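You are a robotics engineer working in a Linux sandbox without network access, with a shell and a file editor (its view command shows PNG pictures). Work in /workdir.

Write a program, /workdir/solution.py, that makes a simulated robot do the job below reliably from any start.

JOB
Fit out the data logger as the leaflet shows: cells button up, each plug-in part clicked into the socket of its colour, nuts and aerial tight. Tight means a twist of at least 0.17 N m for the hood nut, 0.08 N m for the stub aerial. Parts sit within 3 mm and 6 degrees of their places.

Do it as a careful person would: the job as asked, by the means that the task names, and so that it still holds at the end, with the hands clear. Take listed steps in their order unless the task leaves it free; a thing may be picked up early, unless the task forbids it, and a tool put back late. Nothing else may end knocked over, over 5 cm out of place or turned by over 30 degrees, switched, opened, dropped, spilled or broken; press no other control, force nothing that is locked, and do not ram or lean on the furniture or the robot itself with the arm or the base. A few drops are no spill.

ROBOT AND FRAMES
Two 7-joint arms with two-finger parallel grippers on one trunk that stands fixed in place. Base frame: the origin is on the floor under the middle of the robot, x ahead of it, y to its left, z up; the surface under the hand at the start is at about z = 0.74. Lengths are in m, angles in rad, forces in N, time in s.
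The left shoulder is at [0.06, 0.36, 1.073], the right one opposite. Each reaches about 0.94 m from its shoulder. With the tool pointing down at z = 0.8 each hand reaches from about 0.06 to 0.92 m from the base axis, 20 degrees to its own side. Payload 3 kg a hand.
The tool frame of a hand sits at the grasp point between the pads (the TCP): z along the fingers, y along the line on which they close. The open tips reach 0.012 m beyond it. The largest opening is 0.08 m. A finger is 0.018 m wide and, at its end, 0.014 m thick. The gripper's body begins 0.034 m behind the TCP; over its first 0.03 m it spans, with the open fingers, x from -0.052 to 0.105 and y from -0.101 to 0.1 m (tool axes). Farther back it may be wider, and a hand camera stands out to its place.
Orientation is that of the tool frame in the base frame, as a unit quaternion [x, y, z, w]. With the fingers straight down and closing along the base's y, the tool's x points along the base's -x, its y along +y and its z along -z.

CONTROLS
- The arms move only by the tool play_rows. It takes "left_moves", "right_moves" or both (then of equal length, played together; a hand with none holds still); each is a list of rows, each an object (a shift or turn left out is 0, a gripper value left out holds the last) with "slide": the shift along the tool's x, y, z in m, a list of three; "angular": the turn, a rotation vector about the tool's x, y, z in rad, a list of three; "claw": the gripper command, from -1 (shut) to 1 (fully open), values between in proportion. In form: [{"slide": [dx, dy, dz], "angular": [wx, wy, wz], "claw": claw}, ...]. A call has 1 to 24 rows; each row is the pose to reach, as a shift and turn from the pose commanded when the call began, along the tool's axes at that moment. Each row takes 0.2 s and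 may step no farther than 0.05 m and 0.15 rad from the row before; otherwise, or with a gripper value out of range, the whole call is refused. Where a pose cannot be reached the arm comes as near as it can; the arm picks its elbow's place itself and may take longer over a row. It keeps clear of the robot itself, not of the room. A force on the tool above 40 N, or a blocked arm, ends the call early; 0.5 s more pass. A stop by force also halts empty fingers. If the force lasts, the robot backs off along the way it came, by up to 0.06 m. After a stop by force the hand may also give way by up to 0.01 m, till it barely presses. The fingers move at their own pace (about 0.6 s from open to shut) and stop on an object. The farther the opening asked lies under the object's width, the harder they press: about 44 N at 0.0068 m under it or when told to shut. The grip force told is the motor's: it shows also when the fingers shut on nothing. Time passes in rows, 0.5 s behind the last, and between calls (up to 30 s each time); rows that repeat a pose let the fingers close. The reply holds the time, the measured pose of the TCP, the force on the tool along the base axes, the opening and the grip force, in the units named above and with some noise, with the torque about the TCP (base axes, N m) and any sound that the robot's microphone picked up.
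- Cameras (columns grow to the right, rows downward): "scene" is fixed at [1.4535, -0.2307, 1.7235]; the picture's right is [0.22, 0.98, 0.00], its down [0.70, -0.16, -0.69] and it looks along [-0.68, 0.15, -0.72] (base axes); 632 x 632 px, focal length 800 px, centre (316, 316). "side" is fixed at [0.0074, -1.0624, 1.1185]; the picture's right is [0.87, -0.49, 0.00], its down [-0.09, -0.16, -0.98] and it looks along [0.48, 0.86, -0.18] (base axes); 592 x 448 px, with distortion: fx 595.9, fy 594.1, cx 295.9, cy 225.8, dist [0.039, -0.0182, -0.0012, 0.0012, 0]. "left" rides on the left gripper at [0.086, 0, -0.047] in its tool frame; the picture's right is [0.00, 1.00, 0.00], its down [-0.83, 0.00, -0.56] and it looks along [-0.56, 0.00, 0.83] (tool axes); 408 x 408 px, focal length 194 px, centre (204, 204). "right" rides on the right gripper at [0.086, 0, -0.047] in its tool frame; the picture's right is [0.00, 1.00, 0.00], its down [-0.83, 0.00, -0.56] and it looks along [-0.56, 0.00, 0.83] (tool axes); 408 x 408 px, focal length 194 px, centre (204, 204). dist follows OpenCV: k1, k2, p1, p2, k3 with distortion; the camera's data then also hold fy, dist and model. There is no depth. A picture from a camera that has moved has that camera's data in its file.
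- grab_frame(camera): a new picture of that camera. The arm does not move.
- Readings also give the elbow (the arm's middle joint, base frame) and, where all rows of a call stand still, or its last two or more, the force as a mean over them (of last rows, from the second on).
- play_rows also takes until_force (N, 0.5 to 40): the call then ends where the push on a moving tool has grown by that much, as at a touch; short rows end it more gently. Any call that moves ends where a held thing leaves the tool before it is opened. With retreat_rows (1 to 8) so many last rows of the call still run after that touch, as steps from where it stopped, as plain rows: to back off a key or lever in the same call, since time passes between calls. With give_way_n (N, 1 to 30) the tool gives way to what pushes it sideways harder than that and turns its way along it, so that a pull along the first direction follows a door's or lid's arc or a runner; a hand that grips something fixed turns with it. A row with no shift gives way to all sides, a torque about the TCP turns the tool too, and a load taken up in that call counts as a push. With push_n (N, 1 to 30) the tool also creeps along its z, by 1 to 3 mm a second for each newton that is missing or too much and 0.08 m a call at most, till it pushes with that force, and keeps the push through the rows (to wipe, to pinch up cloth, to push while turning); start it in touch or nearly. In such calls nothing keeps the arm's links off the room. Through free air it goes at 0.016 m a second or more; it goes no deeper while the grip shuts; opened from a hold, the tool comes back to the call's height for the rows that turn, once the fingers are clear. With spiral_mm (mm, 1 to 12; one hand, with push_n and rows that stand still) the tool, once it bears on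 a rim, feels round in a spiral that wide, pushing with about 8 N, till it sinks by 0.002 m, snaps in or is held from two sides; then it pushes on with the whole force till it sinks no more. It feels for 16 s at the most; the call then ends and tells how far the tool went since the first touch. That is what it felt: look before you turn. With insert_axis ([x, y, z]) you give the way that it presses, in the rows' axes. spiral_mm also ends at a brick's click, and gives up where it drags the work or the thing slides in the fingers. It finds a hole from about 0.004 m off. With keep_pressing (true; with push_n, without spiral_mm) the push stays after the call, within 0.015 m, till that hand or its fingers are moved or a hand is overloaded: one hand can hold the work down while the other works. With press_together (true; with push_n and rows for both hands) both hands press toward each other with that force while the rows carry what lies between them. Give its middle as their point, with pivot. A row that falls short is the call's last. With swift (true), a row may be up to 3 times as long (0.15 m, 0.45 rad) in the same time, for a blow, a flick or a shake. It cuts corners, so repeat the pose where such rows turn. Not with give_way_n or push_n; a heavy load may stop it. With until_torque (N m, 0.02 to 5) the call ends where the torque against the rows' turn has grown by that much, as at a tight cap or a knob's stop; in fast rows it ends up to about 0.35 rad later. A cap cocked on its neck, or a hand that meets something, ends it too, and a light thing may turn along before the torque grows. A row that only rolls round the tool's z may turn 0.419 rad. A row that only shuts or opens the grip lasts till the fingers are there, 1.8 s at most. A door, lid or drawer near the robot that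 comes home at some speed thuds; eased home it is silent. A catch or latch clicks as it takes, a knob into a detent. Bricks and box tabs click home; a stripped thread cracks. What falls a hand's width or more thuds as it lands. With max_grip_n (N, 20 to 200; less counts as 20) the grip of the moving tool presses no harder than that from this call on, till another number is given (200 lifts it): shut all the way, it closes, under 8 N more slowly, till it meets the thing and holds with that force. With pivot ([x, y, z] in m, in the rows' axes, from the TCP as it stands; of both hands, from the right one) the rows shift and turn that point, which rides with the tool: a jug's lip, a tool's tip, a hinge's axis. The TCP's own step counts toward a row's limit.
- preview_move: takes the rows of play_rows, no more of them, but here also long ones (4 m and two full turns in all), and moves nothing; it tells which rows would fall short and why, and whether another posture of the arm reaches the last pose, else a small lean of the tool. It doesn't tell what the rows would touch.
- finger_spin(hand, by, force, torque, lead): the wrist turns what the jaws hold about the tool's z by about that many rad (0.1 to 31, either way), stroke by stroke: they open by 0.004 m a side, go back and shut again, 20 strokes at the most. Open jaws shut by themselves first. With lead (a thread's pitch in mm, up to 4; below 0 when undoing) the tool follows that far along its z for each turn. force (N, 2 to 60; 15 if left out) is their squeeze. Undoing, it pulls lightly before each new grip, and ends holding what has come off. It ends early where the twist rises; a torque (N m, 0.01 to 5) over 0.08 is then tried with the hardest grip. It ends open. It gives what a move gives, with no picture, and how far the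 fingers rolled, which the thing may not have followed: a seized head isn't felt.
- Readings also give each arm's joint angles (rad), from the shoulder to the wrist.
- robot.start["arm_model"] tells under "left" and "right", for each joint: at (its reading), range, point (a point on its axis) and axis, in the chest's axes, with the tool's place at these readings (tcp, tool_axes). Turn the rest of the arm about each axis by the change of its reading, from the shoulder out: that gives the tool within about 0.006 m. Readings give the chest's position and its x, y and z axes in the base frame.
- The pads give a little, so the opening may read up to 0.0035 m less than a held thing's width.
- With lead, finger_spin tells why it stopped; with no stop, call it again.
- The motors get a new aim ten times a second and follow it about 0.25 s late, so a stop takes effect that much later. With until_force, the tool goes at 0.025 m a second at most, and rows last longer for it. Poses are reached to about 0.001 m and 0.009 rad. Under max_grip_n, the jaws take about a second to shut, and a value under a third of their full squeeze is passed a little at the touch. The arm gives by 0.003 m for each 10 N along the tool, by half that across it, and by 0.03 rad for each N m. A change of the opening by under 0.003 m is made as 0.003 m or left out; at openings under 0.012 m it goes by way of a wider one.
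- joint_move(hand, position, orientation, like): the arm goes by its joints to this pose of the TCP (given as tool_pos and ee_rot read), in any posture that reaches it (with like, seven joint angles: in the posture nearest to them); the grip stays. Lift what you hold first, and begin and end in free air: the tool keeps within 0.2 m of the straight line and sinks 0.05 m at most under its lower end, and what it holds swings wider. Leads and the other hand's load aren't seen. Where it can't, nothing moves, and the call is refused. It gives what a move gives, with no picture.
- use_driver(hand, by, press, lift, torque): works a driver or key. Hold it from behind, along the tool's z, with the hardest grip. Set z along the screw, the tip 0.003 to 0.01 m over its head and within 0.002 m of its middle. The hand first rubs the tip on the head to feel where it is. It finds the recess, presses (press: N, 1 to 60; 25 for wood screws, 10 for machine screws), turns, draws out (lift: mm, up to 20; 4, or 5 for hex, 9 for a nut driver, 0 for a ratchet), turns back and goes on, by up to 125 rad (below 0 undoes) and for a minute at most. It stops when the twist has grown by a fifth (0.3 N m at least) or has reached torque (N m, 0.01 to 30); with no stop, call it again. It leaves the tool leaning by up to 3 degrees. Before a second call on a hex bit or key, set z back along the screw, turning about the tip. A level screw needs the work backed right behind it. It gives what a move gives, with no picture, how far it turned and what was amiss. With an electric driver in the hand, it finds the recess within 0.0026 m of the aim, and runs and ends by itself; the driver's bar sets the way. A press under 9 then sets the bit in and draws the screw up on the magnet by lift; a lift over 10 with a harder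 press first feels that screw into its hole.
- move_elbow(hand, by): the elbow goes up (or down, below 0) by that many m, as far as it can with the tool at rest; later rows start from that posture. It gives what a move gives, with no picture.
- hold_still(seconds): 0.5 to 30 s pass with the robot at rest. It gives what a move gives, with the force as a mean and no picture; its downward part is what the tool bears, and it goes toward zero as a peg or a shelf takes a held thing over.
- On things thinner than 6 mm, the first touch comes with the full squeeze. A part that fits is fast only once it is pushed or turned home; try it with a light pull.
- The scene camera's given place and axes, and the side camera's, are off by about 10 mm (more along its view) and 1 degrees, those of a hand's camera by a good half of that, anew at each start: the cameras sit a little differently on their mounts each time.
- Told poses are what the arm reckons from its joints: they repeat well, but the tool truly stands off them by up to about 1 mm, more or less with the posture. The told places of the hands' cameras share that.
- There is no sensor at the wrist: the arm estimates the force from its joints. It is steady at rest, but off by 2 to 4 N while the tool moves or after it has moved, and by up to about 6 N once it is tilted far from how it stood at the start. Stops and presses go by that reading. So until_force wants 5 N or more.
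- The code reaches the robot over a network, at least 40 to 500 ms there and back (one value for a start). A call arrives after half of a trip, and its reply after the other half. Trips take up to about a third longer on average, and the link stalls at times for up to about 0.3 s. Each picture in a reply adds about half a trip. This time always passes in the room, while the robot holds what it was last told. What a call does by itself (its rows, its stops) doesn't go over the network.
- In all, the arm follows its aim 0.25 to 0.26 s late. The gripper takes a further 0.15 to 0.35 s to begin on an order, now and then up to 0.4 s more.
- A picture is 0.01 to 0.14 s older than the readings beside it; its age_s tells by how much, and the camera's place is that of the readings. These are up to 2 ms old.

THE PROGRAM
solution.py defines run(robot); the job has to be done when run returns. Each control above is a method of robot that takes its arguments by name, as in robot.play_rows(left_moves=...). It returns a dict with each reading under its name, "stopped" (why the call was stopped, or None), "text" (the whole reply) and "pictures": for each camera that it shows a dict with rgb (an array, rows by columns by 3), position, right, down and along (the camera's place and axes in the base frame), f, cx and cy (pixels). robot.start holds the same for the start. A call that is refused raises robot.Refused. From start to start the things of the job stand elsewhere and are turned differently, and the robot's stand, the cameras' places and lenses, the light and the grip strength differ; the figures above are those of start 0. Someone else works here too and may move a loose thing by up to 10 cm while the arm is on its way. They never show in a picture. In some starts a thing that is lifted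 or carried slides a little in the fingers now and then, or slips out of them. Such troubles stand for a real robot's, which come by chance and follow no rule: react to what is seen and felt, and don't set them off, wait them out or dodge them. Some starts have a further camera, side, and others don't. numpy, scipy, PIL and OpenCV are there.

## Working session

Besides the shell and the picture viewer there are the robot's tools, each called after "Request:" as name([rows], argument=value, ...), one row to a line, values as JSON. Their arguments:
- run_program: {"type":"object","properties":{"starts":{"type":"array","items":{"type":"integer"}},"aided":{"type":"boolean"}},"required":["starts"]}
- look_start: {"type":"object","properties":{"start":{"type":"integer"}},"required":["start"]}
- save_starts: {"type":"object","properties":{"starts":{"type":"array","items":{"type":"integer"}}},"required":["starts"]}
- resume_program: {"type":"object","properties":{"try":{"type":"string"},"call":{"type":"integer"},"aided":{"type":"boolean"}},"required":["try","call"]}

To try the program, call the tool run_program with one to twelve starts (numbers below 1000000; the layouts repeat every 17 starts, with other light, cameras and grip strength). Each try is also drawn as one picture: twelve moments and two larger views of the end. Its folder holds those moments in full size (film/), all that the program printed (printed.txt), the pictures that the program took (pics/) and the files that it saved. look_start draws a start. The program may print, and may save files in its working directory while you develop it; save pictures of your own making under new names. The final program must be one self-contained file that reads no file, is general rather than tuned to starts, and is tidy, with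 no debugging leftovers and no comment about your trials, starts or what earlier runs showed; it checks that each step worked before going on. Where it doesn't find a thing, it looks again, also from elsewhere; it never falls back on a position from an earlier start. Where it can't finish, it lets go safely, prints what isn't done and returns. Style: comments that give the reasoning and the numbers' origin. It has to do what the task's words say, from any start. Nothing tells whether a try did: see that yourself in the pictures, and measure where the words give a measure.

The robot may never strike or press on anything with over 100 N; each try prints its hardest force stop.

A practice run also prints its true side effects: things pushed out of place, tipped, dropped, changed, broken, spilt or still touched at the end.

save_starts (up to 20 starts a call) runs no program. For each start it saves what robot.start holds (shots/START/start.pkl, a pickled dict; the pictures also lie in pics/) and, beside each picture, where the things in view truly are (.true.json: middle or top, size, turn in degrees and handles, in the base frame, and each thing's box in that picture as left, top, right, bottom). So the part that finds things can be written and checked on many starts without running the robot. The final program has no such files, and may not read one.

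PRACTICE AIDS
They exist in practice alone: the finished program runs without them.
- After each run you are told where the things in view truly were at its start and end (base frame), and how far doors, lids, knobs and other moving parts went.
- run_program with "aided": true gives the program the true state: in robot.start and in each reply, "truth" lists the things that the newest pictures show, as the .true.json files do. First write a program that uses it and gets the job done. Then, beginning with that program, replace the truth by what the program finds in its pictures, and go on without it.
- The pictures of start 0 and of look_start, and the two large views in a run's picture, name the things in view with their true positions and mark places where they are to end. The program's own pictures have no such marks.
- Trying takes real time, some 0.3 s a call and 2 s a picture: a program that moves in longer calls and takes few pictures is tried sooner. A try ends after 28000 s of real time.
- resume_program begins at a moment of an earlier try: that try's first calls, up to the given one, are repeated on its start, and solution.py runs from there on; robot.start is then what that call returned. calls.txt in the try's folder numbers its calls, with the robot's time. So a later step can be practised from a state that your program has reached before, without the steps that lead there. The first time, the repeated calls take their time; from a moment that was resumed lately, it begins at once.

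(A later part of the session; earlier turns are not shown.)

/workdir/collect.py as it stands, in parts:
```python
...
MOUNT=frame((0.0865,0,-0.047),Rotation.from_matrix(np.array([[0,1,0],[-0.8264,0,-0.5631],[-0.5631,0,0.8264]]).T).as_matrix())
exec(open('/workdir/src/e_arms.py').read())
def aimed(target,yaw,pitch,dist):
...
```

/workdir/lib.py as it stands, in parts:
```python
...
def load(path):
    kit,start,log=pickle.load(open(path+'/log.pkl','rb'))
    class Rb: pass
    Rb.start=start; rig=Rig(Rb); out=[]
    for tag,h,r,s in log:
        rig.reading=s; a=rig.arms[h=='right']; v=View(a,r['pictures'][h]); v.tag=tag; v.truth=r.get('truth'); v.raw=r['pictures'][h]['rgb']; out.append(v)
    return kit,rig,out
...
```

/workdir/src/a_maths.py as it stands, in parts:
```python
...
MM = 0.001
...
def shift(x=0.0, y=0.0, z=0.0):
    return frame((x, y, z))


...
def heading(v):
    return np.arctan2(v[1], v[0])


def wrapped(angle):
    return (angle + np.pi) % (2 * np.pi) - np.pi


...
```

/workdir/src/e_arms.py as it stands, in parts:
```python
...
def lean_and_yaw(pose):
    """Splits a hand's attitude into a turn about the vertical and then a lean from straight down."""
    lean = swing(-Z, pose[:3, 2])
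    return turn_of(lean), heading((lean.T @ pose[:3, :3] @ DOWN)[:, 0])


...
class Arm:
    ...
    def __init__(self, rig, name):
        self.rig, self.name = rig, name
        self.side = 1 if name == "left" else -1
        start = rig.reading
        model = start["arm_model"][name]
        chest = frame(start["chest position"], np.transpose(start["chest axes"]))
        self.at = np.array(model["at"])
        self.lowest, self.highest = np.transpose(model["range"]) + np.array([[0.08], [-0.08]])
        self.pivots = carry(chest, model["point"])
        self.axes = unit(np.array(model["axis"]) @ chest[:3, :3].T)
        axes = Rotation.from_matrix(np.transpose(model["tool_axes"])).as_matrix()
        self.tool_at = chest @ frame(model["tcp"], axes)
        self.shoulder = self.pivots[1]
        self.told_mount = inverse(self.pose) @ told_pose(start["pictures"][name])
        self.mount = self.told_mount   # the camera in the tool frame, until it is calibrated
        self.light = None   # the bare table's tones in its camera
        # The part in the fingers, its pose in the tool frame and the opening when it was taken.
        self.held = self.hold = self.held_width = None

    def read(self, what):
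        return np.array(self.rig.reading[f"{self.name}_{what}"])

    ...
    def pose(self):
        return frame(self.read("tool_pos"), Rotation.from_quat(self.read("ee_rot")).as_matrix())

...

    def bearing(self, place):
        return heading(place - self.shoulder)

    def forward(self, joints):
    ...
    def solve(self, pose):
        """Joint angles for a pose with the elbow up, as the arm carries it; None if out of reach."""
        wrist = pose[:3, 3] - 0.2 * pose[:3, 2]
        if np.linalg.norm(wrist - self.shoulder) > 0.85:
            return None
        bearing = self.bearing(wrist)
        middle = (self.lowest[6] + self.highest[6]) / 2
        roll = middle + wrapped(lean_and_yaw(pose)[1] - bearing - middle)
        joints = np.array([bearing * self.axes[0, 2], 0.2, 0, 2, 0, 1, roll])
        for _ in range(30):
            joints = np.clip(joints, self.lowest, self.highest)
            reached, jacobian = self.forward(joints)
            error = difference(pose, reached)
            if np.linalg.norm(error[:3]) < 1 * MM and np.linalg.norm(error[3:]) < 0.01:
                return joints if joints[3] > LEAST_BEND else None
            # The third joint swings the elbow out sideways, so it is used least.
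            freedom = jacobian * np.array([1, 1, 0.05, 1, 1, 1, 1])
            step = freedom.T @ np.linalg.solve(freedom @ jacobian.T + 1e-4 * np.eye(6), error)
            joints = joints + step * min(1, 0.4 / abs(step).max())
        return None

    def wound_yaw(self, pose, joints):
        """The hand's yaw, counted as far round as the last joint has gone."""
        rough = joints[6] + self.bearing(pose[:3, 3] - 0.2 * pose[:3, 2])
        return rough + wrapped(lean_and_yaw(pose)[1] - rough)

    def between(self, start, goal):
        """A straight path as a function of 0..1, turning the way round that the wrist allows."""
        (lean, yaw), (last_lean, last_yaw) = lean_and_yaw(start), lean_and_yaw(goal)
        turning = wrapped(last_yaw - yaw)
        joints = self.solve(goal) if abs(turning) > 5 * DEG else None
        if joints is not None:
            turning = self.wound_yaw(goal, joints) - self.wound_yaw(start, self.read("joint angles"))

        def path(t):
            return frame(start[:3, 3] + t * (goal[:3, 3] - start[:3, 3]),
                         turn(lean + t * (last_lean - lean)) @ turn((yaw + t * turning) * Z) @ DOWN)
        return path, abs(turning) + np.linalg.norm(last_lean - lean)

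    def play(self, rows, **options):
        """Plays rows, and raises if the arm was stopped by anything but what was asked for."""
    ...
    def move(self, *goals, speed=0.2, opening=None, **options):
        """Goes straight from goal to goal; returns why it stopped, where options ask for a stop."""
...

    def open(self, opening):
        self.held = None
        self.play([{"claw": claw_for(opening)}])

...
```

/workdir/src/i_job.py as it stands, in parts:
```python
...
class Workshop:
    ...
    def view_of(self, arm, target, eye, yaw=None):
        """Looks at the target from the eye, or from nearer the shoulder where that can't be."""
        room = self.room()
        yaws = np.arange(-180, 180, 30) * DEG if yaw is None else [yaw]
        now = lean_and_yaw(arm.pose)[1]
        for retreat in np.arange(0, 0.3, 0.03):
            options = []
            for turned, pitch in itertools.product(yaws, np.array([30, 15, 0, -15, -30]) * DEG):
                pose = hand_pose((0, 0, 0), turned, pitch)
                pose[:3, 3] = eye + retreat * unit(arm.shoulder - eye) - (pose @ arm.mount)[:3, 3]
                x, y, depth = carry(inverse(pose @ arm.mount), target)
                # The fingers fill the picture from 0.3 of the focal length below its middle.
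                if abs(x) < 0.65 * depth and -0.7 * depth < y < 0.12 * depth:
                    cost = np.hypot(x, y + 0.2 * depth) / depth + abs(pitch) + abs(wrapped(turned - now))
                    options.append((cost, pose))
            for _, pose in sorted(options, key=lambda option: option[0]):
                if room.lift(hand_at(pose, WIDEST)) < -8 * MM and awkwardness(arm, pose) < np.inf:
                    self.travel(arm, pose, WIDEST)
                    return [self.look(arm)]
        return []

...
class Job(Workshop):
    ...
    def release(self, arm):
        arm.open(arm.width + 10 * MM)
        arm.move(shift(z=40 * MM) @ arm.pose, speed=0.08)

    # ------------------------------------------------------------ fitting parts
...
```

```bash
cd /workdir; cat runs/010_start9/log.txt | cut -c1-260 | sed -n 20,90p; cat lib.py
```

```text
[ 101.5 c59 p19]       white plug [ 500.3 -147.4  755.8] tilt 90 q 0.33
[ 101.5 c59 p19] STEP cell 1 cpu 27
[ 143.1 c68 p22]   inspect 3 cell [ 777.5 -316.3  774. ] q 0.36 ERR [ 0.5 -0.3 -1. ] tilt 0/0 moved 1.2
[ 143.1 c68 p22]   pick cell right fit cost 0.5/0.0 yaw 27 lean 0 w 26/35 at [ 777.5 -316.3  795. ]
[ 149.1 c71 p23]    track cell moved [ 0.1  0.3 -0.6  0.  -0.   0.3] q 0.53  ERR [ 0.6  0.  -1.6] tilt 0/0
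[ 156.3 c75 p23]   picked w 0.0252
[ 162.2 c78 p24]    track cell moved [-1.4  0.   1.2 -0.2 -0.3  0. ] q 0.54  ERR [ 0.4  1.  -2.4] tilt 1/1
[ 162.2 c78 p24]    track cell moved [-1.3  0.   1.2 -0.2 -0.1  0. ] q 0.53  ERR [ 0.4  1.  -2.4] tilt 0/1
[ 169.5 c81 p24]    call play_rows {'push_n': 28} -> None [] [647.4 120.9 801.6] F [-9.4, -4.3, 27.3] w 0.0252
[ 169.5 c81 p24]   press: before [ 0.1  1.  -1.6] after [ 1.5  2.6 -4.2]
[ 173.7 c83 p24] TROUBLE in fit : the right arm fell short
[ 225.4 c115 p34]   survey 17 of 17
[ 225.4 c115 p34]       circuit board [756.1  39.7 763.1] tilt 0 q 0.50
[ 225.4 c115 p34]       hood [638.8 365.2 750.4] tilt 0 q 0.59
[ 225.4 c115 p34]       cell [ 764.6 -125.4  774.7] tilt 0 q 0.51
[ 225.4 c115 p34]       cell [ 765.  -180.3  774.9] tilt 0 q 0.49
[ 225.4 c115 p34]       cell [ 820.4 -236.6  764.9] tilt 0 q 0.36
[ 225.4 c115 p34]       desiccant canister [ 727.9 -344.9  749.5] tilt 90 q 0.53
[ 225.4 c115 p34]       yellow plug [ 567.  -135.4  755.4] tilt 90 q 0.41
[ 225.4 c115 p34]       red plug [ 605.7 -385.6  745.7] tilt 90 q 0.48
[ 225.4 c115 p34]       blue plug [ 408.  -218.6  746.1] tilt 90 q 0.49
[ 225.4 c115 p34]       fuse [ 489.7 -217.8  755.9] tilt 90 q 0.50
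[ 225.4 c115 p34]       cell [646.4 119.6 783.8] tilt 0 q 0.24
[ 225.4 c115 p34]       aerial [ 626.6 -292.1  759.2] tilt 96 q 0.42
[ 225.4 c115 p34]       nut [ 737.5 -229.5  760.1] tilt 0 q 0.52
[ 225.4 c115 p34]       nut [ 667.6 -211.8  759.6] tilt 0 q 0.49
[ 225.4 c115 p34]       memory module [ 511.6 -341.4  749. ] tilt 90 q 0.39
[ 225.4 c115 p34]       radio module [ 669.1 -149.3  755.9] tilt 90 q 0.39
[ 225.4 c115 p34]       white plug [ 499.9 -147.6  756.5] tilt 90 q 0.45
[ 225.4 c115 p34] STEP cell 1 cpu 48
[ 253.9 c124 p37]   inspect 3 cell [646.9 120.1 783.1] q 0.15 ERR [-0.1  0.1 -0.9] tilt 0/0 moved 1.0
[ 253.9 c124 p37]   pick cell left fit cost 0.0/0.0 yaw -47 lean 0 w 26/35 at [646.9 120.  804.1]
[ 260.0 c127 p38]    track cell moved [ 0.3 -0.1 -0.1  0.  -0.  -0.1] q 0.16  ERR [ 0.1 -0.1 -1. ] tilt 0/0
[ 267.2 c131 p38]   picked w 0.0249
[ 270.8 c134 p39]    track cell moved [-0.   0.   0.6 -0.2  3.5  0. ] q 0.49  ERR [-0.7  0.  -1.6] tilt 3/1
[ 270.8 c134 p39]    track cell moved [-1.2 -0.   0.1 -0.2 -0.3 -0. ] q 0.42  ERR [ 0.1 -0.8 -1.1] tilt 1/1
[ 278.1 c137 p39]    call play_rows {'push_n': 28} -> None [] [648.2 119.4 801.2] F [-6.0, 3.1, 26.6] w 0.0246
[ 278.1 c137 p39]   press: before [-0.  -0.7 -0.2] after [ 2.8 -1.9 -4. ]
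[ 282.4 c139 p39] TROUBLE in fit : the left arm fell short
[ 332.0 c171 p49]   survey 17 of 17
[ 332.0 c171 p49]       circuit board [756.3  39.8 763. ] tilt 0 q 0.51
[ 332.0 c171 p49]       hood [639.1 365.2 750.3] tilt 0 q 0.56
[ 332.0 c171 p49]       cell [ 765.1 -180.3  774.7] tilt 0 q 0.46
[ 332.0 c171 p49]       cell [ 764.6 -125.4  775. ] tilt 0 q 0.47
[ 332.0 c171 p49]       desiccant canister [ 727.7 -344.9  749.5] tilt 90 q 0.51
[ 332.0 c171 p49]       cell [ 820.2 -236.7  765.1] tilt 0 q 0.32
[ 332.0 c171 p49]       yellow plug [ 566.7 -135.3  756.3] tilt 90 q 0.38
[ 332.0 c171 p49]       blue plug [ 408.  -218.3  745.7] tilt 90 q 0.46
[ 332.0 c171 p49]       red plug [ 605.7 -385.6  745.6] tilt 90 q 0.48
[ 332.0 c171 p49]       fuse [ 489.4 -217.7  756.1] tilt 90 q 0.48
[ 332.0 c171 p49]       cell [646.7 119.3 783.6] tilt 0 q 0.21
[ 332.0 c171 p49]       aerial [ 626.7 -292.1  759.2] tilt 96 q 0.41
[ 332.0 c171 p49]       nut [ 737.5 -229.5  760. ] tilt 0 q 0.50
[ 332.0 c171 p49]       nut [ 667.5 -211.9  759.2] tilt 0 q 0.46
[ 332.0 c171 p49]       memory module [ 511.5 -341.4  749.1] tilt 90 q 0.37
[ 332.0 c171 p49]       radio module [ 669.3 -149.1  755.6] tilt 90 q 0.39
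[ 332.0 c171 p49]       white plug [ 500.3 -147.2  756.3] tilt 90 q 0.44
[ 332.0 c171 p49] STEP cell 1 cpu 69
[ 363.3 c180 p52] TROUBLE in inspect : the cell is not where it was
[ 408.6 c211 p62]   survey 17 of 17
[ 408.6 c211 p62]       circuit board [756.3  39.7 763. ] tilt 0 q 0.52
[ 408.6 c211 p62]       hood [639.  365.4 750.4] tilt 0 q 0.58
[ 408.6 c211 p62]       cell [ 765.1 -180.3  774.8] tilt 0 q 0.50
[ 408.6 c211 p62]       cell [ 764.6 -125.5  774.7] tilt 0 q 0.51
[ 408.6 c211 p62]       cell [ 820.6 -236.7  764.5] tilt 0 q 0.35
[ 408.6 c211 p62]       desiccant canister [ 727.8 -344.8  749.6] tilt 90 q 0.53
[ 408.6 c211 p62]       yellow plug [ 566.8 -135.2  756.4] tilt 90 q 0.42
[ 408.6 c211 p62]       red plug [ 605.6 -385.2  745.9] tilt 90 q 0.48
[ 408.6 c211 p62]       blue plug [ 408.3 -218.1  745.9] tilt 90 q 0.49
[ 408.6 c211 p62]       fuse [ 489.4 -217.4  756.2] tilt 90 q 0.49
[ 408.6 c211 p62]       cell [646.6 119.4 783.7] tilt 0 q 0.25
# offline helpers: loads src/*.py into this namespace
import glob,pickle,time,sys
for _f in sorted(glob.glob('/workdir/src/*.py')): exec(compile(open(_f).read(),_f,'exec'))
np.set_printoptions(precision=2,suppress=True,linewidth=170)
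def load(path):
    kit,start,log=pickle.load(open(path+'/log.pkl','rb'))
    class Rb: pass
    Rb.start=start; rig=Rig(Rb); out=[]
    for tag,h,r,s in log:
        rig.reading=s; a=rig.arms[h=='right']; v=View(a,r['pictures'][h]); v.tag=tag; v.truth=r.get('truth'); v.raw=r['pictures'][h]['rgb']; out.append(v)
    return kit,rig,out
def draw(v,things,sc=3,crop=None,flip=True):
    im=cv2.resize(v.raw[:,:,::-1],None,fx=sc,fy=sc,interpolation=cv2.INTER_CUBIC).copy()
    for t in things:
        i,_=t.shape.visible_edges(carry(inverse(t.pose),v.eye))
        for p in v.project(carry(t.pose,t.shape.points[i])):
            if abs(p).max()<2000: cv2.circle(im,tuple(np.round((p+0.5)*sc-0.5).astype(int)),1 if sc>2.5 else 0,(0,255,0),-1)
    if crop is not None:
        c=v.project(crop[0]); r=crop[1]*v.f/np.linalg.norm(crop[0]-v.eye)
        im=cv2.getRectSubPix(im,(int(2*r*sc),int(2*r*sc)),tuple(np.clip(c,0,407)*sc))
    return im[::-1,::-1] if flip else im
def tile(ims,cols,size,name='v/a.png',tags=None):
    o=[]
    for i,im in enumerate(ims):
        k=min(size/im.shape[1],size/im.shape[0]); r=cv2.resize(im,None,fx=k,fy=k,interpolation=cv2.INTER_AREA if k<1 else cv2.INTER_LINEAR)[:size,:size]
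        if r.ndim==2: r=np.dstack([r]*3)
        c=np.zeros((size,size,3),np.uint8); c[:r.shape[0],:r.shape[1]]=r
        if tags: cv2.putText(c,str(tags[i]),(3,14),0,0.45,(0,255,255),1)
        o.append(c)
    while len(o)%cols: o.append(o[0]*0)
    cv2.imwrite('/workdir/'+name,np.vstack([np.hstack(o[i:i+cols]) for i in range(0,len(o),cols)]))
def calibrated(n,run='009'):
    import os
    kit,rig,vs=load(f'/workdir/runs/{run}_start{n}')
    f=f'/workdir/v/cal_{run}_{n}.pkl'
    if not os.path.exists(f):
        out=[]
        for a in rig.arms:
            mine=[v for v in vs if v.arm is a and v.tag in('start','base','hood','survey')]
            bv=[v for v in mine if v.tag=='base']
            rough_mount(a,mine); base=Thing(BASE,max([rough_kit(v) for v in bv],key=lambda f:f[0])[1])
            print(fit_mount(a,base,bv)); out.append((a.mount,base.pose))
        pickle.dump(out,open(f,'wb'))
    out=pickle.load(open(f,'rb'))
    for a,o in zip(rig.arms,out): a.mount=o[0]
    rig.kit=out[0][1]
    return kit,rig,vs
KN={'lithium cell':CELL,'desiccant canister':CANISTER,'blade fuse':MODULES[2],'memory module':MODULES[1],'radio module':MODULES[0],'hood nut':NUT,'circuit board':BOARD,'logger hood':HOOD}
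def truths(truth):
    out=[];k=3
    for t in truth:
        if t['name']=='terminal plug': out.append((PLUGS[k],t)); k-=1
        elif t['name'] in KN: out.append((KN[t['name']],t))
    return out
def compare(p,truth):
    c=[t for k,t in truths(truth) if k is p.kind]
    if not c: return f'{p.name[:8]:8} {p.pose[:3,3]*1000} tilt {angle_between(p.pose[:3,2],Z)/DEG:.0f}'
    mid=carry(p.pose,p.shape.middle)
    t=min(c,key=lambda t:np.linalg.norm(t['centre']-mid))
    dy=(heading(p.pose[:,0])/DEG-t['yaw']+90)%180-90
    return f"{p.name[:8]:8} {(mid-t['centre'])*1000} tilt {angle_between(p.pose[:3,2],Z)/DEG:.0f}/{t['tilt']} dyaw {dy:.0f}"
def errors(p,truth):
    c=[t for k,t in truths(truth) if k is p.kind]
    if not c: return None
    mid=carry(p.pose,p.shape.middle)
    t=min(c,key=lambda t:np.linalg.norm(t['centre']-mid))
    tilt=angle_between(p.pose[:3,2],Z)/DEG
    return np.linalg.norm(mid-t['centre'])*1000,abs(tilt-t['tilt'])
def show(p,truth,lim=(2.5,9)):
    e=errors(p,truth)
    if e is None or e[0]>lim[0] or e[1]>lim[1] or p.quality<0.3: print('   ',compare(p,truth),round(p.quality,2))
```

```bash
cd /workdir; cat > rec.py <<'EOF'
import pickle,sys,numpy as np
def recs(path):
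    f=open(path+'/rec.pkl','rb'); out=[pickle.load(f)]
    while True:
        try: out.append(pickle.load(f))
        except EOFError: return out
if __name__=='__main__':
    r=recs(sys.argv[1]); h=sys.argv[2]
    for i in range(int(sys.argv[3]),int(sys.argv[4])+1):
        n,x=r[i]
        if isinstance(x,str) or n=='grab_frame': print(i,n,x if isinstance(x,str) else ''); continue
        print(i,n,round(x['time_s'],1),np.round(np.array(x[h+'_tool_pos'])*1000,1),x[h+'_ee_rot'],'F',x[h+'_contact_force'],'w',x[h+'_width'],'q',x[h+'_joint angles'],x['stopped'])
        if len(sys.argv)>5: print('    ',x['text'][:int(sys.argv[5])])
EOF
python rec.py runs/010_start9 right 72 86; python rec.py runs/010_start9 right 81 81 1500; python rec.py runs/010_start2 right 58 65; sed -n 78,84p runs/010_start9/calls.txt | cut -c1-400; python - <<'EOF'
from rec import *
r=recs('runs/010_start2'); print(r[0]['arm_model']['right']['range'],r[0]['arm_model']['left']['range'])
EOF
```

```text
72 play_rows 151.4 [ 777.6 -316.5  817.1] [-0.235, 0.972, 0.001, 0.002] F [-0.4, 1.0, -0.3] w 0.0351 q [0.035, 0.845, 0.031, 1.466, -0.026, 0.829, -0.4] None
73 play_rows 153.2 [ 777.4 -316.3  794.9] [-0.235, 0.972, 0.001, 0.002] F [-0.2, 1.0, -0.5] w 0.0351 q [0.037, 0.885, 0.03, 1.456, -0.028, 0.798, -0.4] None
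74 play_rows 154.7 [ 777.4 -316.4  795.1] [-0.235, 0.972, 0.001, 0.002] F [-0.2, 0.7, -0.3] w 0.0252 q [0.037, 0.885, 0.03, 1.456, -0.028, 0.798, -0.4] None
75 play_rows 156.3 [ 777.6 -315.6  820.4] [-0.235, 0.972, 0.001, 0.002] F [0.1, 0.7, -2.8] w 0.0252 q [0.035, 0.838, 0.031, 1.468, -0.026, 0.833, -0.4] None
76 play_rows 160.8 [645.4 119.6 835. ] [0.708, -0.706, -0.001, -0.001] F [0.1, 0.3, -0.4] w 0.0252 q [0.492, 0.974, 0.288, 1.213, -0.283, 0.993, -0.759] None
77 hold_still 162.2 [645.4 119.6 834.8] [0.708, -0.706, -0.001, -0.001] F [0.3, 0.1, -0.7] w 0.0252 q [0.492, 0.974, 0.288, 1.213, -0.283, 0.993, -0.759] None
78 grab_frame 
79 play_rows 164.4 [646.1 118.2 826.5] [0.711, -0.703, 0.003, 0.003] F [-1.0, 0.3, -1.0] w 0.0252 q [0.497, 0.99, 0.283, 1.203, -0.29, 0.991, -0.766] None
80 play_rows 166.2 [646.1 119.3 804.2] [0.708, -0.706, 0.004, -0.004] F [-0.2, 2.9, -1.5] w 0.0252 q [0.503, 1.023, 0.274, 1.206, -0.297, 0.944, -0.752] None
81 play_rows 169.5 [647.4 120.9 801.6] [0.708, -0.706, 0.004, -0.006] F [-9.4, -4.3, 27.3] w 0.0252 q [0.504, 1.037, 0.272, 1.189, -0.297, 0.941, -0.752] None
82 play_rows 172.1 [647.5 120.7 801.5] [0.708, -0.706, 0.003, -0.005] F [-0.8, 0.9, -1.1] w 0.0351 q [0.504, 1.033, 0.272, 1.196, -0.297, 0.937, -0.752] None
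83 play_rows 173.7 [646.9 118.1 823.7] [0.708, -0.706, 0.004, 0.0] F [-0.2, 0.3, -1.4] w 0.0351 q [0.497, 0.993, 0.279, 1.208, -0.291, 0.979, -0.756] None
84 play_rows 178.5 [ 339.  -470.1  977. ] [0.0, 1.0, 0.003, 0.001] F [-0.1, 0.2, -1.0] w 0.0801 q [-0.274, -0.679, -0.124, 2.953, -0.093, 0.867, -0.311] None
85 play_rows 181.5 [ 339.4 -470.4  977.1] [-0.001, 1.0, 0.003, 0.0] F [-0.3, -0.5, -0.8] w 0.0801 q [-0.274, -0.677, -0.12, 2.951, -0.094, 0.867, -0.309] None
86 hold_still 182.8 [ 339.3 -470.   977.1] [-0.001, 1.0, 0.003, 0.0] F [-0.3, -0.4, -0.8] w 0.0801 q [-0.274, -0.677, -0.12, 2.951, -0.094, 0.867, -0.309] None
81 play_rows 169.5 [647.4 120.9 801.6] [0.708, -0.706, 0.004, -0.006] F [-9.4, -4.3, 27.3] w 0.0252 q [0.504, 1.037, 0.272, 1.189, -0.297, 0.941, -0.752] None
     time_s: 169.5
left_tool_pos: [0.3407, 0.47, 0.9784]
left_ee_rot: [0.003, 1.0, -0.002, 0.003]
left_contact_force: [-0.4, 0.2, 0.2]
left_mean force: [-0.44, 0.2, 0.16]
left_wrist_torque: [0.05, -0.13, -0.06]
left_width: 0.0801
left_gripper_force: 0.2
left_joint angles: [0.105, -0.756, -0.55, 2.93, -0.452, 0.937, -0.042]
left_elbow: [-0.1, 0.42, 1.3509]
right_tool_pos: [0.6474, 0.1209, 0.8016]
right_ee_rot: [0.708, -0.706, 0.004, -0.006]
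right_contact_force: [-9.4, -4.3, 27.3]
right_mean force: [-8.1, -3.56, 23.16]
right_wrist_torque: [0.15, 0.05, -0.12]
right_width: 0.0252
right_gripper_force: 30.6
right_joint angles: [0.504, 1.037, 0.272, 1.189, -0.297, 0.941, -0.752]
right_elbow: [0.3231, -0.1889, 1.1649]
right joints allow a turn about the tool's z of: [3.142, -3.142]
chest position: [-0.0008, -0.0001, 1.073]
chest axes: [[1.0, 0.0, 0.0008], [0.0, 1.0, 0.0002], [-0.0008, -0.0002, 1.0]]
58 play_rows 108.1 [ 536.1 -279.2  932.8] [-0.002, 1.0, 0.0, 0.003] F [2.2, 2.9, -0.7] w 0.08 q [0.353, 0.023, -0.183, 2.443, 0.003, 0.672, 0.162] None
59 hold_still 109.5 [ 536.7 -279.   932.9] [-0.002, 1.0, 0.0, 0.001] F [2.2, 2.8, -0.7] w 0.08 q [0.351, 0.024, -0.183, 2.44, 0.005, 0.677, 0.161] None
60 grab_frame 
61 play_rows 142.0 [851.7 -68.8 876.1] [0.002, 0.992, 0.0, 0.13] F [1.3, 2.7, -0.5] w 0.08 q [0.424, 1.154, -0.119, 0.817, 0.01, 0.934, 0.389] None
62 hold_still 143.4 [851.8 -69.  875.7] [0.002, 0.991, 0.0, 0.131] F [1.3, 2.5, -0.7] w 0.08 q [0.424, 1.15, -0.119, 0.82, 0.01, 0.93, 0.387] None
63 grab_frame 
64 play_rows 150.2 [ 780.1 -161.   864.2] [0.912, 0.41, 0.013, 0.004] F [0.1, 1.6, -1.5] w 0.08 q [1.012, 1.499, -1.473, 1.248, 1.48, 1.477, 2.068] None
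65 play_rows 153.4 [ 781.  -161.3  864.1] [0.912, 0.41, 0.013, 0.004] F [-0.1, 0.6, 1.1] w 0.08 q [1.011, 1.499, -1.471, 1.243, 1.48, 1.475, 2.07] None
78 162.6 s grab_frame
79 164.4 s play_rows
80 166.2 s play_rows
81 169.5 s play_rows
82 172.1 s play_rows
83 173.7 s play_rows
84 178.5 s play_rows
[[-2.86234, 2.86234], [-1.72788, 1.72788], [-2.86234, 2.86234], [0.10472, 3.03687], [-2.86234, 2.86234], [-0.57596, 3.12414], [-3.64774, 2.07694]] [[-2.86234, 2.86234], [-1.72788, 1.72788], [-2.86234, 2.86234], [0.10472, 3.03687], [-2.86234, 2.86234], [-0.57596, 3.12414], [-3.64774, 2.07694]]
```

```bash
cd /workdir; cat build.sh; cat > solution.py <<'EOF'
import numpy as np
def run(robot):
    def P(t,r): print(t,round(r['time_s'],1),np.round(np.array(r['right_tool_pos'])*1000,1),r['right_contact_force'],r['right_width'],r['stopped'])
    P('start',robot.start)
    P('still',robot.hold_still(seconds=1))
    P('open',robot.play_rows(right_moves=[{'claw':-0.12}]))
    P('still',robot.hold_still(seconds=1))
    P('up20',robot.play_rows(right_moves=[{'slide':[0,0,-0.02]}]))
    P('still',robot.hold_still(seconds=1))
    P('still',robot.hold_still(seconds=1))
    P('up20',robot.play_rows(right_moves=[{'slide':[0,0,-0.02]}]))
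    P('still',robot.hold_still(seconds=1))
EOF
```

```text
#!/bin/bash
# build.sh dev|final
cd /workdir; cat src/*.py > solution.py
[ "$1" = dev ] && cat devwrap.py >> solution.py
mkdir -p bak; cp solution.py bak/$(date +%d_%H%M%S)_$1.py
python -c "import ast;ast.parse(open('solution.py').read())"; wc -l solution.py
```

Request:
resume_program(try="runs/010_start9", call=81, aided=true)

```text
start 9: the program ran to its end; ended at 183 s after 8 calls; force stops 0; side effects: none; picture: runs/011_start9/film.png
truly, at the start (base frame, m): lithium cell middle [0.765, -0.125, 0.775], turned -90.0 degrees; lithium cell middle [0.765, -0.18, 0.775], turned -90.0 degrees; lithium cell middle [0.82, -0.237, 0.765], turned -91.0 degrees; lithium cell middle [0.777, -0.316, 0.775], turned 152.0 degrees; desiccant canister middle [0.727, -0.344, 0.75], turned 176.0 degrees; circuit board middle [0.757, 0.04, 0.768], turned -90.0 degrees; logger hood middle [0.639, 0.365, 0.797], turned -179.0 degrees; terminal plug middle [0.604, -0.385, 0.746], turned -100.0 degrees; terminal plug middle [0.567, -0.135, 0.756], turned 26.0 degrees; terminal plug middle [0.5, -0.147, 0.756], turned -132.0 degrees; terminal plug middle [0.408, -0.218, 0.746], turned 19.0 degrees; blade fuse middle [0.489, -0.218, 0.756], turned 89.0 degrees; memory module middle [0.511, -0.341, 0.749], turned 156.0 degrees; radio module middle [0.669, -0.148, 0.756], turned 67.0 degrees; hood nut middle [0.667, -0.211, 0.76], turned -96.0 degrees; hood nut middle [0.737, -0.229, 0.76], turned -71.0 degrees
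truly, at the end (base frame, m): lithium cell middle [0.765, -0.125, 0.775], turned -90.0 degrees; lithium cell middle [0.765, -0.18, 0.775], turned -90.0 degrees; lithium cell middle [0.82, -0.237, 0.765], turned -91.0 degrees; lithium cell middle [0.647, 0.12, 0.784], turned -144.0 degrees; desiccant canister middle [0.727, -0.344, 0.75], turned 176.0 degrees; circuit board middle [0.757, 0.04, 0.768], turned -90.0 degrees; logger hood middle [0.639, 0.365, 0.797], turned -179.0 degrees; terminal plug middle [0.604, -0.385, 0.746], turned -100.0 degrees; terminal plug middle [0.567, -0.135, 0.756], turned 26.0 degrees; terminal plug middle [0.5, -0.147, 0.756], turned -132.0 degrees; terminal plug middle [0.408, -0.218, 0.746], turned 19.0 degrees; blade fuse middle [0.489, -0.218, 0.756], turned 89.0 degrees; memory module middle [0.511, -0.341, 0.749], turned 156.0 degrees; radio module middle [0.669, -0.148, 0.756], turned 67.0 degrees; hood nut middle [0.667, -0.211, 0.76], turned -96.0 degrees; hood nut middle [0.737, -0.229, 0.76], turned -71.0 degrees
start 169.5 [647.3 120.7 801.4] [-9.4, -4.3, 27.3] 0.0252 None
still 171.4 [647.4 120.9 801.3] [-9.1, -3.7, 27.1] 0.0252 None
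open 173.5 [647.5 120.6 801.3] [-0.1, 0.5, -1.1] 0.0351 None
still 175.4 [647.4 120.7 801.3] [-0.1, 0.4, -1.1] 0.0351 None
up20 176.5 [646.1 118.9 804.3] [-0.1, 0.6, -1.1] 0.0351 None
still 178.4 [646.1 118.8 803.9] [-0.1, 0.7, -1.1] 0.0351 None
still 180.3 [646.1 118.8 803.9] [-0.1, 0.5, -1.2] 0.0351 None
up20 181.4 [645.5 118.5 822.2] [-0.3, 0.8, -1.6] 0.0351 None
still 183.3 [645.6 118.4 823.4] [-0.5, 0.8, -0.9] 0.0351 None
```

```bash
cd /workdir; python rec.py runs/010_start9 left 135 140 | cut -c1-120; grep -n "push_n" -B3 -A8 dev.py | head -60; ls runs; ls *.py
```

```text
135 play_rows 273.1 [644.8 121.2 824.6] [0.384, 0.924, -0.001, -0.002] F [-0.9, -0.5, 0.2] w 0.0249 q [0.702, 0.632, -0.
136 play_rows 274.9 [645.5 120.5 805. ] [0.383, 0.924, -0.003, -0.005] F [-1.4, 0.4, 1.3] w 0.0249 q [0.684, 0.674, -0.3
137 play_rows 278.1 [648.2 119.4 801.2] [0.383, 0.924, -0.004, -0.001] F [-6.0, 3.1, 26.6] w 0.0246 q [0.677, 0.686, -0.
138 play_rows 280.7 [648.2 119.4 801.2] [0.383, 0.924, -0.004, -0.001] F [0.1, 0.6, -0.1] w 0.0345 q [0.675, 0.682, -0.2
139 play_rows 282.4 [645.6 120.4 828.4] [0.383, 0.924, -0.002, -0.005] F [0.6, -1.6, 0.1] w 0.0345 q [0.689, 0.627, -0.3
140 play_rows 285.3 [652.  288.9 939.9] [0.26, 0.966, 0.001, 0.0] F [-1.1, -0.5, 0.0] w 0.0798 q [0.613, 0.342, -0.515, 
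18-                for r in rows: r['claw']=claw
19-            s.r=s.robot.play_rows(**{h+'_moves':rows},**kw)
20-            s.cmd[h]=s.cmd[h]@T(d*m/n,rotv(w*m/n))
21:            if s.r['stopped'] or kw.get('push_n'):
22-                s.cmd[h]=s.pose(h); print('STOP',s.r['stopped']); break
23-            if m==n: break
24-        if not quiet: s.say(h,M)
25-    def say(s,h,M=None,tag=''):
26-        print(tag,h,'t',s.r['time_s'],'p',s.r[h+'_tool_pos'],'err',*(s.err(h,M) if M is not None else ''),'F',s.r[h+'_contact_force'],'w',s.r[h+'_width'],s.r[h+'_gripper_force'],s.extra())
27-    def extra(s):
28-        return [l for l in s.r['text'].split('\n') if not l.startswith(('left','right','chest','time_s'))]
29-    def wait(s,t=0.5): s.r=s.robot.hold_still(seconds=t)
002_start0
003_start0
004_start0
005_start0
006_start0
007_start0
008_start0
009_start11
009_start14
009_start2
009_start4
009_start7
009_start9
010_start2
010_start9
011_start9
ba.py
collect.py
dev.py
devwrap.py
kin.py
lib.py
m1.py
m2.py
m3.py
m4.py
m5.py
meas.py
rec.py
solution.py
t1.py
t10.py
t2.py
t3.py
t4.py
t5.py
t6.py
t7.py
t8.py
t9.py
tr.py
vw.py
```

```bash
cd /workdir; python - <<'EOF'
import re
p='src/e_arms.py'; s=open(p).read()
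s=s.replace('''        self.lowest, self.highest = np.transpose(model["range"]) + np.array([[0.08], [-0.08]])
''','''        # Near the end of the last joint the arm would swing its elbow out to help, so keep well off.
        self.lowest, self.highest = np.transpose(model["range"]) + np.outer((1, -1), [0.08] * 6 + [0.3])
''')
s=s.replace('''        bearing = self.bearing(wrist)
        middle = (self.lowest[6] + self.highest[6]) / 2
        roll = middle + wrapped(lean_and_yaw(pose)[1] - bearing - middle)
        joints = np.array([bearing * self.axes[0, 2], 0.2, 0, 2, 0, 1, roll])
''','''        bearing = self.bearing(pose)
        joints = np.array([bearing * self.axes[0, 2], 0.2, 0, 2, 0, 1, self.wound_yaw(pose) - bearing])
''')
s=s.replace('''        wrist = pose[:3, 3] - 0.2 * pose[:3, 2]
        if np.linalg.norm(wrist - self.shoulder) > 0.85:
            return None
''','''        if np.linalg.norm(self.to_wrist(pose)) > 0.85:
            return None
''')
s=s.replace('''    def bearing(self, place):
        return heading(place - self.shoulder)
''','''    def to_wrist(self, pose):
        return pose[:3, 3] - 0.2 * pose[:3, 2] - self.shoulder

    def wound_yaw(self, pose):
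        """The hand's yaw, counted the way round that the last joint can go."""
        middle = heading(self.to_wrist(pose)) + (self.lowest[6] + self.highest[6]) / 2
        return middle + wrapped(lean_and_yaw(pose)[1] - middle)
''')
s=s.replace("bearing = self.bearing(pose)\n","bearing = heading(self.to_wrist(pose))\n")
a=s.index('    def wound_yaw(self, pose, joints)'); b=s.index('        def path(t):')
s=s[:a]+'''    def between(self, start, goal):
        """A straight path as a function of 0..1, and the angle through which it turns."""
        (lean, yaw), (last_lean, _) = lean_and_yaw(start), lean_and_yaw(goal)
        turning = self.wound_yaw(goal) - self.wound_yaw(start)

'''+s[b:]
s=s.replace('''    def open(self, opening):''','''    def withdraw(self):
        """Goes straight up in one row, as a push leaves the commanded pose up to 20 mm too deep."""
        self.play([{"slide": (48 * MM * self.pose[2, :3]).tolist()}])

    def open(self, opening):''')
open(p,'w').write(s)
p='src/i_job.py'; s=open(p).read()
s=s.replace("now = lean_and_yaw(arm.pose)[1]","now = arm.wound_yaw(arm.pose)")
s=s.replace("abs(wrapped(turned - now))","abs(arm.wound_yaw(pose) - now)")
s=s.replace("        arm.move(shift(z=40 * MM) @ arm.pose, speed=0.08)\n","        arm.withdraw()\n")
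open(p,'w').write(s)
EOF
./build.sh dev
```

```text
1913 solution.py
```

Request:
run_program(starts=[2,9,5], aided=true)

```text
start 2: the program ran to its end; ended at 1119 s after 474 calls; force stops 0; side effects: none; picture: runs/012_start2/film.png
truly, at the start (base frame, m): lithium cell middle [0.815, -0.075, 0.775], turned -90.0 degrees; lithium cell middle [0.815, -0.13, 0.775], turned -90.0 degrees; lithium cell middle [0.886, -0.162, 0.765], turned -160.0 degrees; lithium cell middle [0.875, -0.283, 0.765], turned 30.0 degrees; desiccant canister middle [0.734, -0.143, 0.768], turned 155.0 degrees; circuit board middle [0.807, 0.09, 0.768], turned -90.0 degrees; logger hood middle [0.7, 0.327, 0.797], turned 5.0 degrees; terminal plug middle [0.598, -0.336, 0.746], turned -6.0 degrees; terminal plug middle [0.549, -0.173, 0.756], turned 153.0 degrees; terminal plug middle [0.634, -0.086, 0.756], turned -113.0 degrees; terminal plug middle [0.587, -0.088, 0.756], turned -180.0 degrees; blade fuse middle [0.462, -0.196, 0.746], turned -179.0 degrees; memory module middle [0.519, -0.238, 0.746], turned -39.0 degrees; radio module middle [0.692, -0.118, 0.756], turned -13.0 degrees; hood nut middle [0.78, -0.252, 0.76], turned -18.0 degrees; hood nut middle [0.697, -0.215, 0.76], turned -158.0 degrees
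truly, at the end (base frame, m): lithium cell middle [0.815, -0.075, 0.775], turned -90.0 degrees; lithium cell middle [0.815, -0.13, 0.775], turned -90.0 degrees; lithium cell middle [0.886, -0.162, 0.765], turned -160.0 degrees; lithium cell middle [0.875, -0.283, 0.765], turned 30.0 degrees; desiccant canister middle [0.734, -0.143, 0.768], turned 155.0 degrees; circuit board middle [0.807, 0.09, 0.768], turned -90.0 degrees; logger hood middle [0.7, 0.327, 0.797], turned 5.0 degrees; terminal plug middle [0.598, -0.336, 0.746], turned -6.0 degrees; terminal plug middle [0.549, -0.173, 0.756], turned 153.0 degrees; terminal plug middle [0.634, -0.086, 0.756], turned -113.0 degrees; terminal plug middle [0.587, -0.088, 0.756], turned -180.0 degrees; blade fuse middle [0.462, -0.196, 0.746], turned -179.0 degrees; memory module middle [0.519, -0.238, 0.746], turned -39.0 degrees; radio module middle [0.692, -0.118, 0.756], turned -13.0 degrees; hood nut middle [0.78, -0.252, 0.76], turned -18.0 degrees; hood nut middle [0.697, -0.215, 0.76], turned -158.0 degrees
cell 1: the right arm fell short
cell 1: the right arm fell short
cell 1: the right arm fell short
cell 1: the right arm fell short
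cell 1: the right arm fell short
cell 1: the right arm fell short
cell 1: the right arm fell short
cell 1: the right arm fell short
cell 1: the right arm fell short
cell 1: the right arm fell short
cell 1: the right arm fell short
cell 1: the right arm fell short
Giving up, as too many attempts have failed. Not done: cell 1, cell 2, cell 3, cell 4, desiccant canister, circuit board, blue plug, white plug, yellow plug, red plug, radio module, memory module, fuse, hood, nut 1, nut 2, aerial.

start 9: the program ran to its end; ended at 410 s after 213 calls; force stops 0; side effects: logger dryer is still touched; picture: runs/012_start9/film.png
truly, at the start (base frame, m): lithium cell middle [0.765, -0.125, 0.775], turned -90.0 degrees; lithium cell middle [0.765, -0.18, 0.775], turned -90.0 degrees; lithium cell middle [0.82, -0.237, 0.765], turned -91.0 degrees; lithium cell middle [0.777, -0.316, 0.775], turned 152.0 degrees; desiccant canister middle [0.727, -0.344, 0.75], turned 176.0 degrees; circuit board middle [0.757, 0.04, 0.768], turned -90.0 degrees; logger hood middle [0.639, 0.365, 0.797], turned -179.0 degrees; terminal plug middle [0.604, -0.385, 0.746], turned -100.0 degrees; terminal plug middle [0.567, -0.135, 0.756], turned 26.0 degrees; terminal plug middle [0.5, -0.147, 0.756], turned -132.0 degrees; terminal plug middle [0.408, -0.218, 0.746], turned 19.0 degrees; blade fuse middle [0.489, -0.218, 0.756], turned 89.0 degrees; memory module middle [0.511, -0.341, 0.749], turned 156.0 degrees; radio module middle [0.669, -0.148, 0.756], turned 67.0 degrees; hood nut middle [0.667, -0.211, 0.76], turned -96.0 degrees; hood nut middle [0.737, -0.229, 0.76], turned -71.0 degrees
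truly, at the end (base frame, m): lithium cell middle [0.647, 0.08, 0.784], turned -73.0 degrees; lithium cell middle [0.648, 0.12, 0.784], turned -45.0 degrees; lithium cell middle [0.647, 0.001, 0.784], turned -75.0 degrees; lithium cell middle [0.647, 0.04, 0.784], turned 179.0 degrees; desiccant canister middle [0.341, 0.47, 0.963], turned 75.0 degrees; circuit board middle [0.757, 0.04, 0.768], turned -90.0 degrees; logger hood middle [0.639, 0.365, 0.797], turned -179.0 degrees; terminal plug middle [0.604, -0.385, 0.746], turned -100.0 degrees; terminal plug middle [0.567, -0.135, 0.756], turned 26.0 degrees; terminal plug middle [0.5, -0.147, 0.756], turned -132.0 degrees; terminal plug middle [0.408, -0.218, 0.746], turned 19.0 degrees; blade fuse middle [0.489, -0.218, 0.756], turned 89.0 degrees; memory module middle [0.511, -0.341, 0.749], turned 156.0 degrees; radio module middle [0.669, -0.148, 0.756], turned 67.0 degrees; hood nut middle [0.667, -0.211, 0.76], turned -96.0 degrees; hood nut middle [0.737, -0.229, 0.76], turned -71.0 degrees
desiccant canister: the left arm fell short
desiccant canister: the left arm fell short
desiccant canister: the left arm fell short
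desiccant canister: the left arm fell short
desiccant canister: the left arm fell short
desiccant canister: the left arm fell short
desiccant canister: the left arm fell short
desiccant canister: the left arm fell short
desiccant canister: the left arm fell short
desiccant canister: the left arm fell short
desiccant canister: the left arm fell short
desiccant canister: the left arm fell short
Giving up, as too many attempts have failed. Not done: desiccant canister, circuit board, blue plug, white plug, yellow plug, red plug, radio module, memory module, fuse, hood, nut 1, nut 2, aerial.
While clearing the hands: the left arm fell short

start 5: the program ran to its end; ended at 1203 s after 566 calls; force stops 0; side effects: none; picture: runs/012_start5/film.png
truly, at the start (base frame, m): lithium cell middle [0.783, -0.039, 0.775], turned -149.0 degrees; lithium cell middle [0.765, -0.13, 0.775], turned -90.0 degrees; lithium cell middle [0.855, -0.188, 0.765], turned 63.0 degrees; lithium cell middle [0.747, -0.206, 0.775], turned 76.0 degrees; desiccant canister middle [0.705, -0.24, 0.768], turned -90.0 degrees; circuit board middle [0.757, 0.09, 0.768], turned -90.0 degrees; logger hood middle [0.661, 0.358, 0.797], turned -6.0 degrees; terminal plug middle [0.647, -0.285, 0.746], turned -78.0 degrees; terminal plug middle [0.507, -0.182, 0.756], turned -139.0 degrees; terminal plug middle [0.579, -0.181, 0.756], turned 85.0 degrees; terminal plug middle [0.466, -0.112, 0.746], turned -7.0 degrees; blade fuse middle [0.563, -0.101, 0.756], turned -45.0 degrees; memory module middle [0.389, -0.252, 0.746], turned 168.0 degrees; radio module middle [0.711, -0.101, 0.756], turned 106.0 degrees; hood nut middle [0.64, -0.206, 0.76], turned 148.0 degrees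; hood nut middle [0.643, -0.118, 0.76], turned 0.0 degrees
truly, at the end (base frame, m): lithium cell middle [0.783, -0.039, 0.775], turned -149.0 degrees; lithium cell middle [0.753, -0.067, 0.775], turned -152.0 degrees; lithium cell middle [0.855, -0.188, 0.765], turned 63.0 degrees; lithium cell middle [0.747, -0.206, 0.775], turned 76.0 degrees; desiccant canister middle [0.705, -0.24, 0.768], turned -90.0 degrees; circuit board middle [0.757, 0.09, 0.768], turned -90.0 degrees; logger hood middle [0.661, 0.358, 0.797], turned -6.0 degrees; terminal plug middle [0.647, -0.285, 0.746], turned -78.0 degrees; terminal plug middle [0.507, -0.182, 0.756], turned -139.0 degrees; terminal plug middle [0.579, -0.181, 0.756], turned 85.0 degrees; terminal plug middle [0.466, -0.112, 0.746], turned -7.0 degrees; blade fuse middle [0.563, -0.101, 0.756], turned -45.0 degrees; memory module middle [0.389, -0.252, 0.746], turned 168.0 degrees; radio module middle [0.711, -0.101, 0.756], turned 106.0 degrees; hood nut middle [0.64, -0.206, 0.76], turned 148.0 degrees; hood nut middle [0.643, -0.118, 0.76], turned 0.0 degrees
cell 1: the cell seems to have moved
cell 1: the right arm fell short
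cell 1: the right arm fell short
cell 1: the right arm fell short
cell 1: the right arm fell short
cell 1: the right arm fell short
cell 1: the right arm fell short
cell 1: the right arm fell short
cell 1: the right arm fell short
cell 1: the right arm fell short
cell 1: the right arm fell short
cell 1: the right arm fell short
Giving up, as too many attempts have failed. Not done: cell 1, cell 2, cell 3, cell 4, desiccant canister, circuit board, blue plug, white plug, yellow plug, red plug, radio module, memory module, fuse, hood, nut 1, nut 2, aerial.
```

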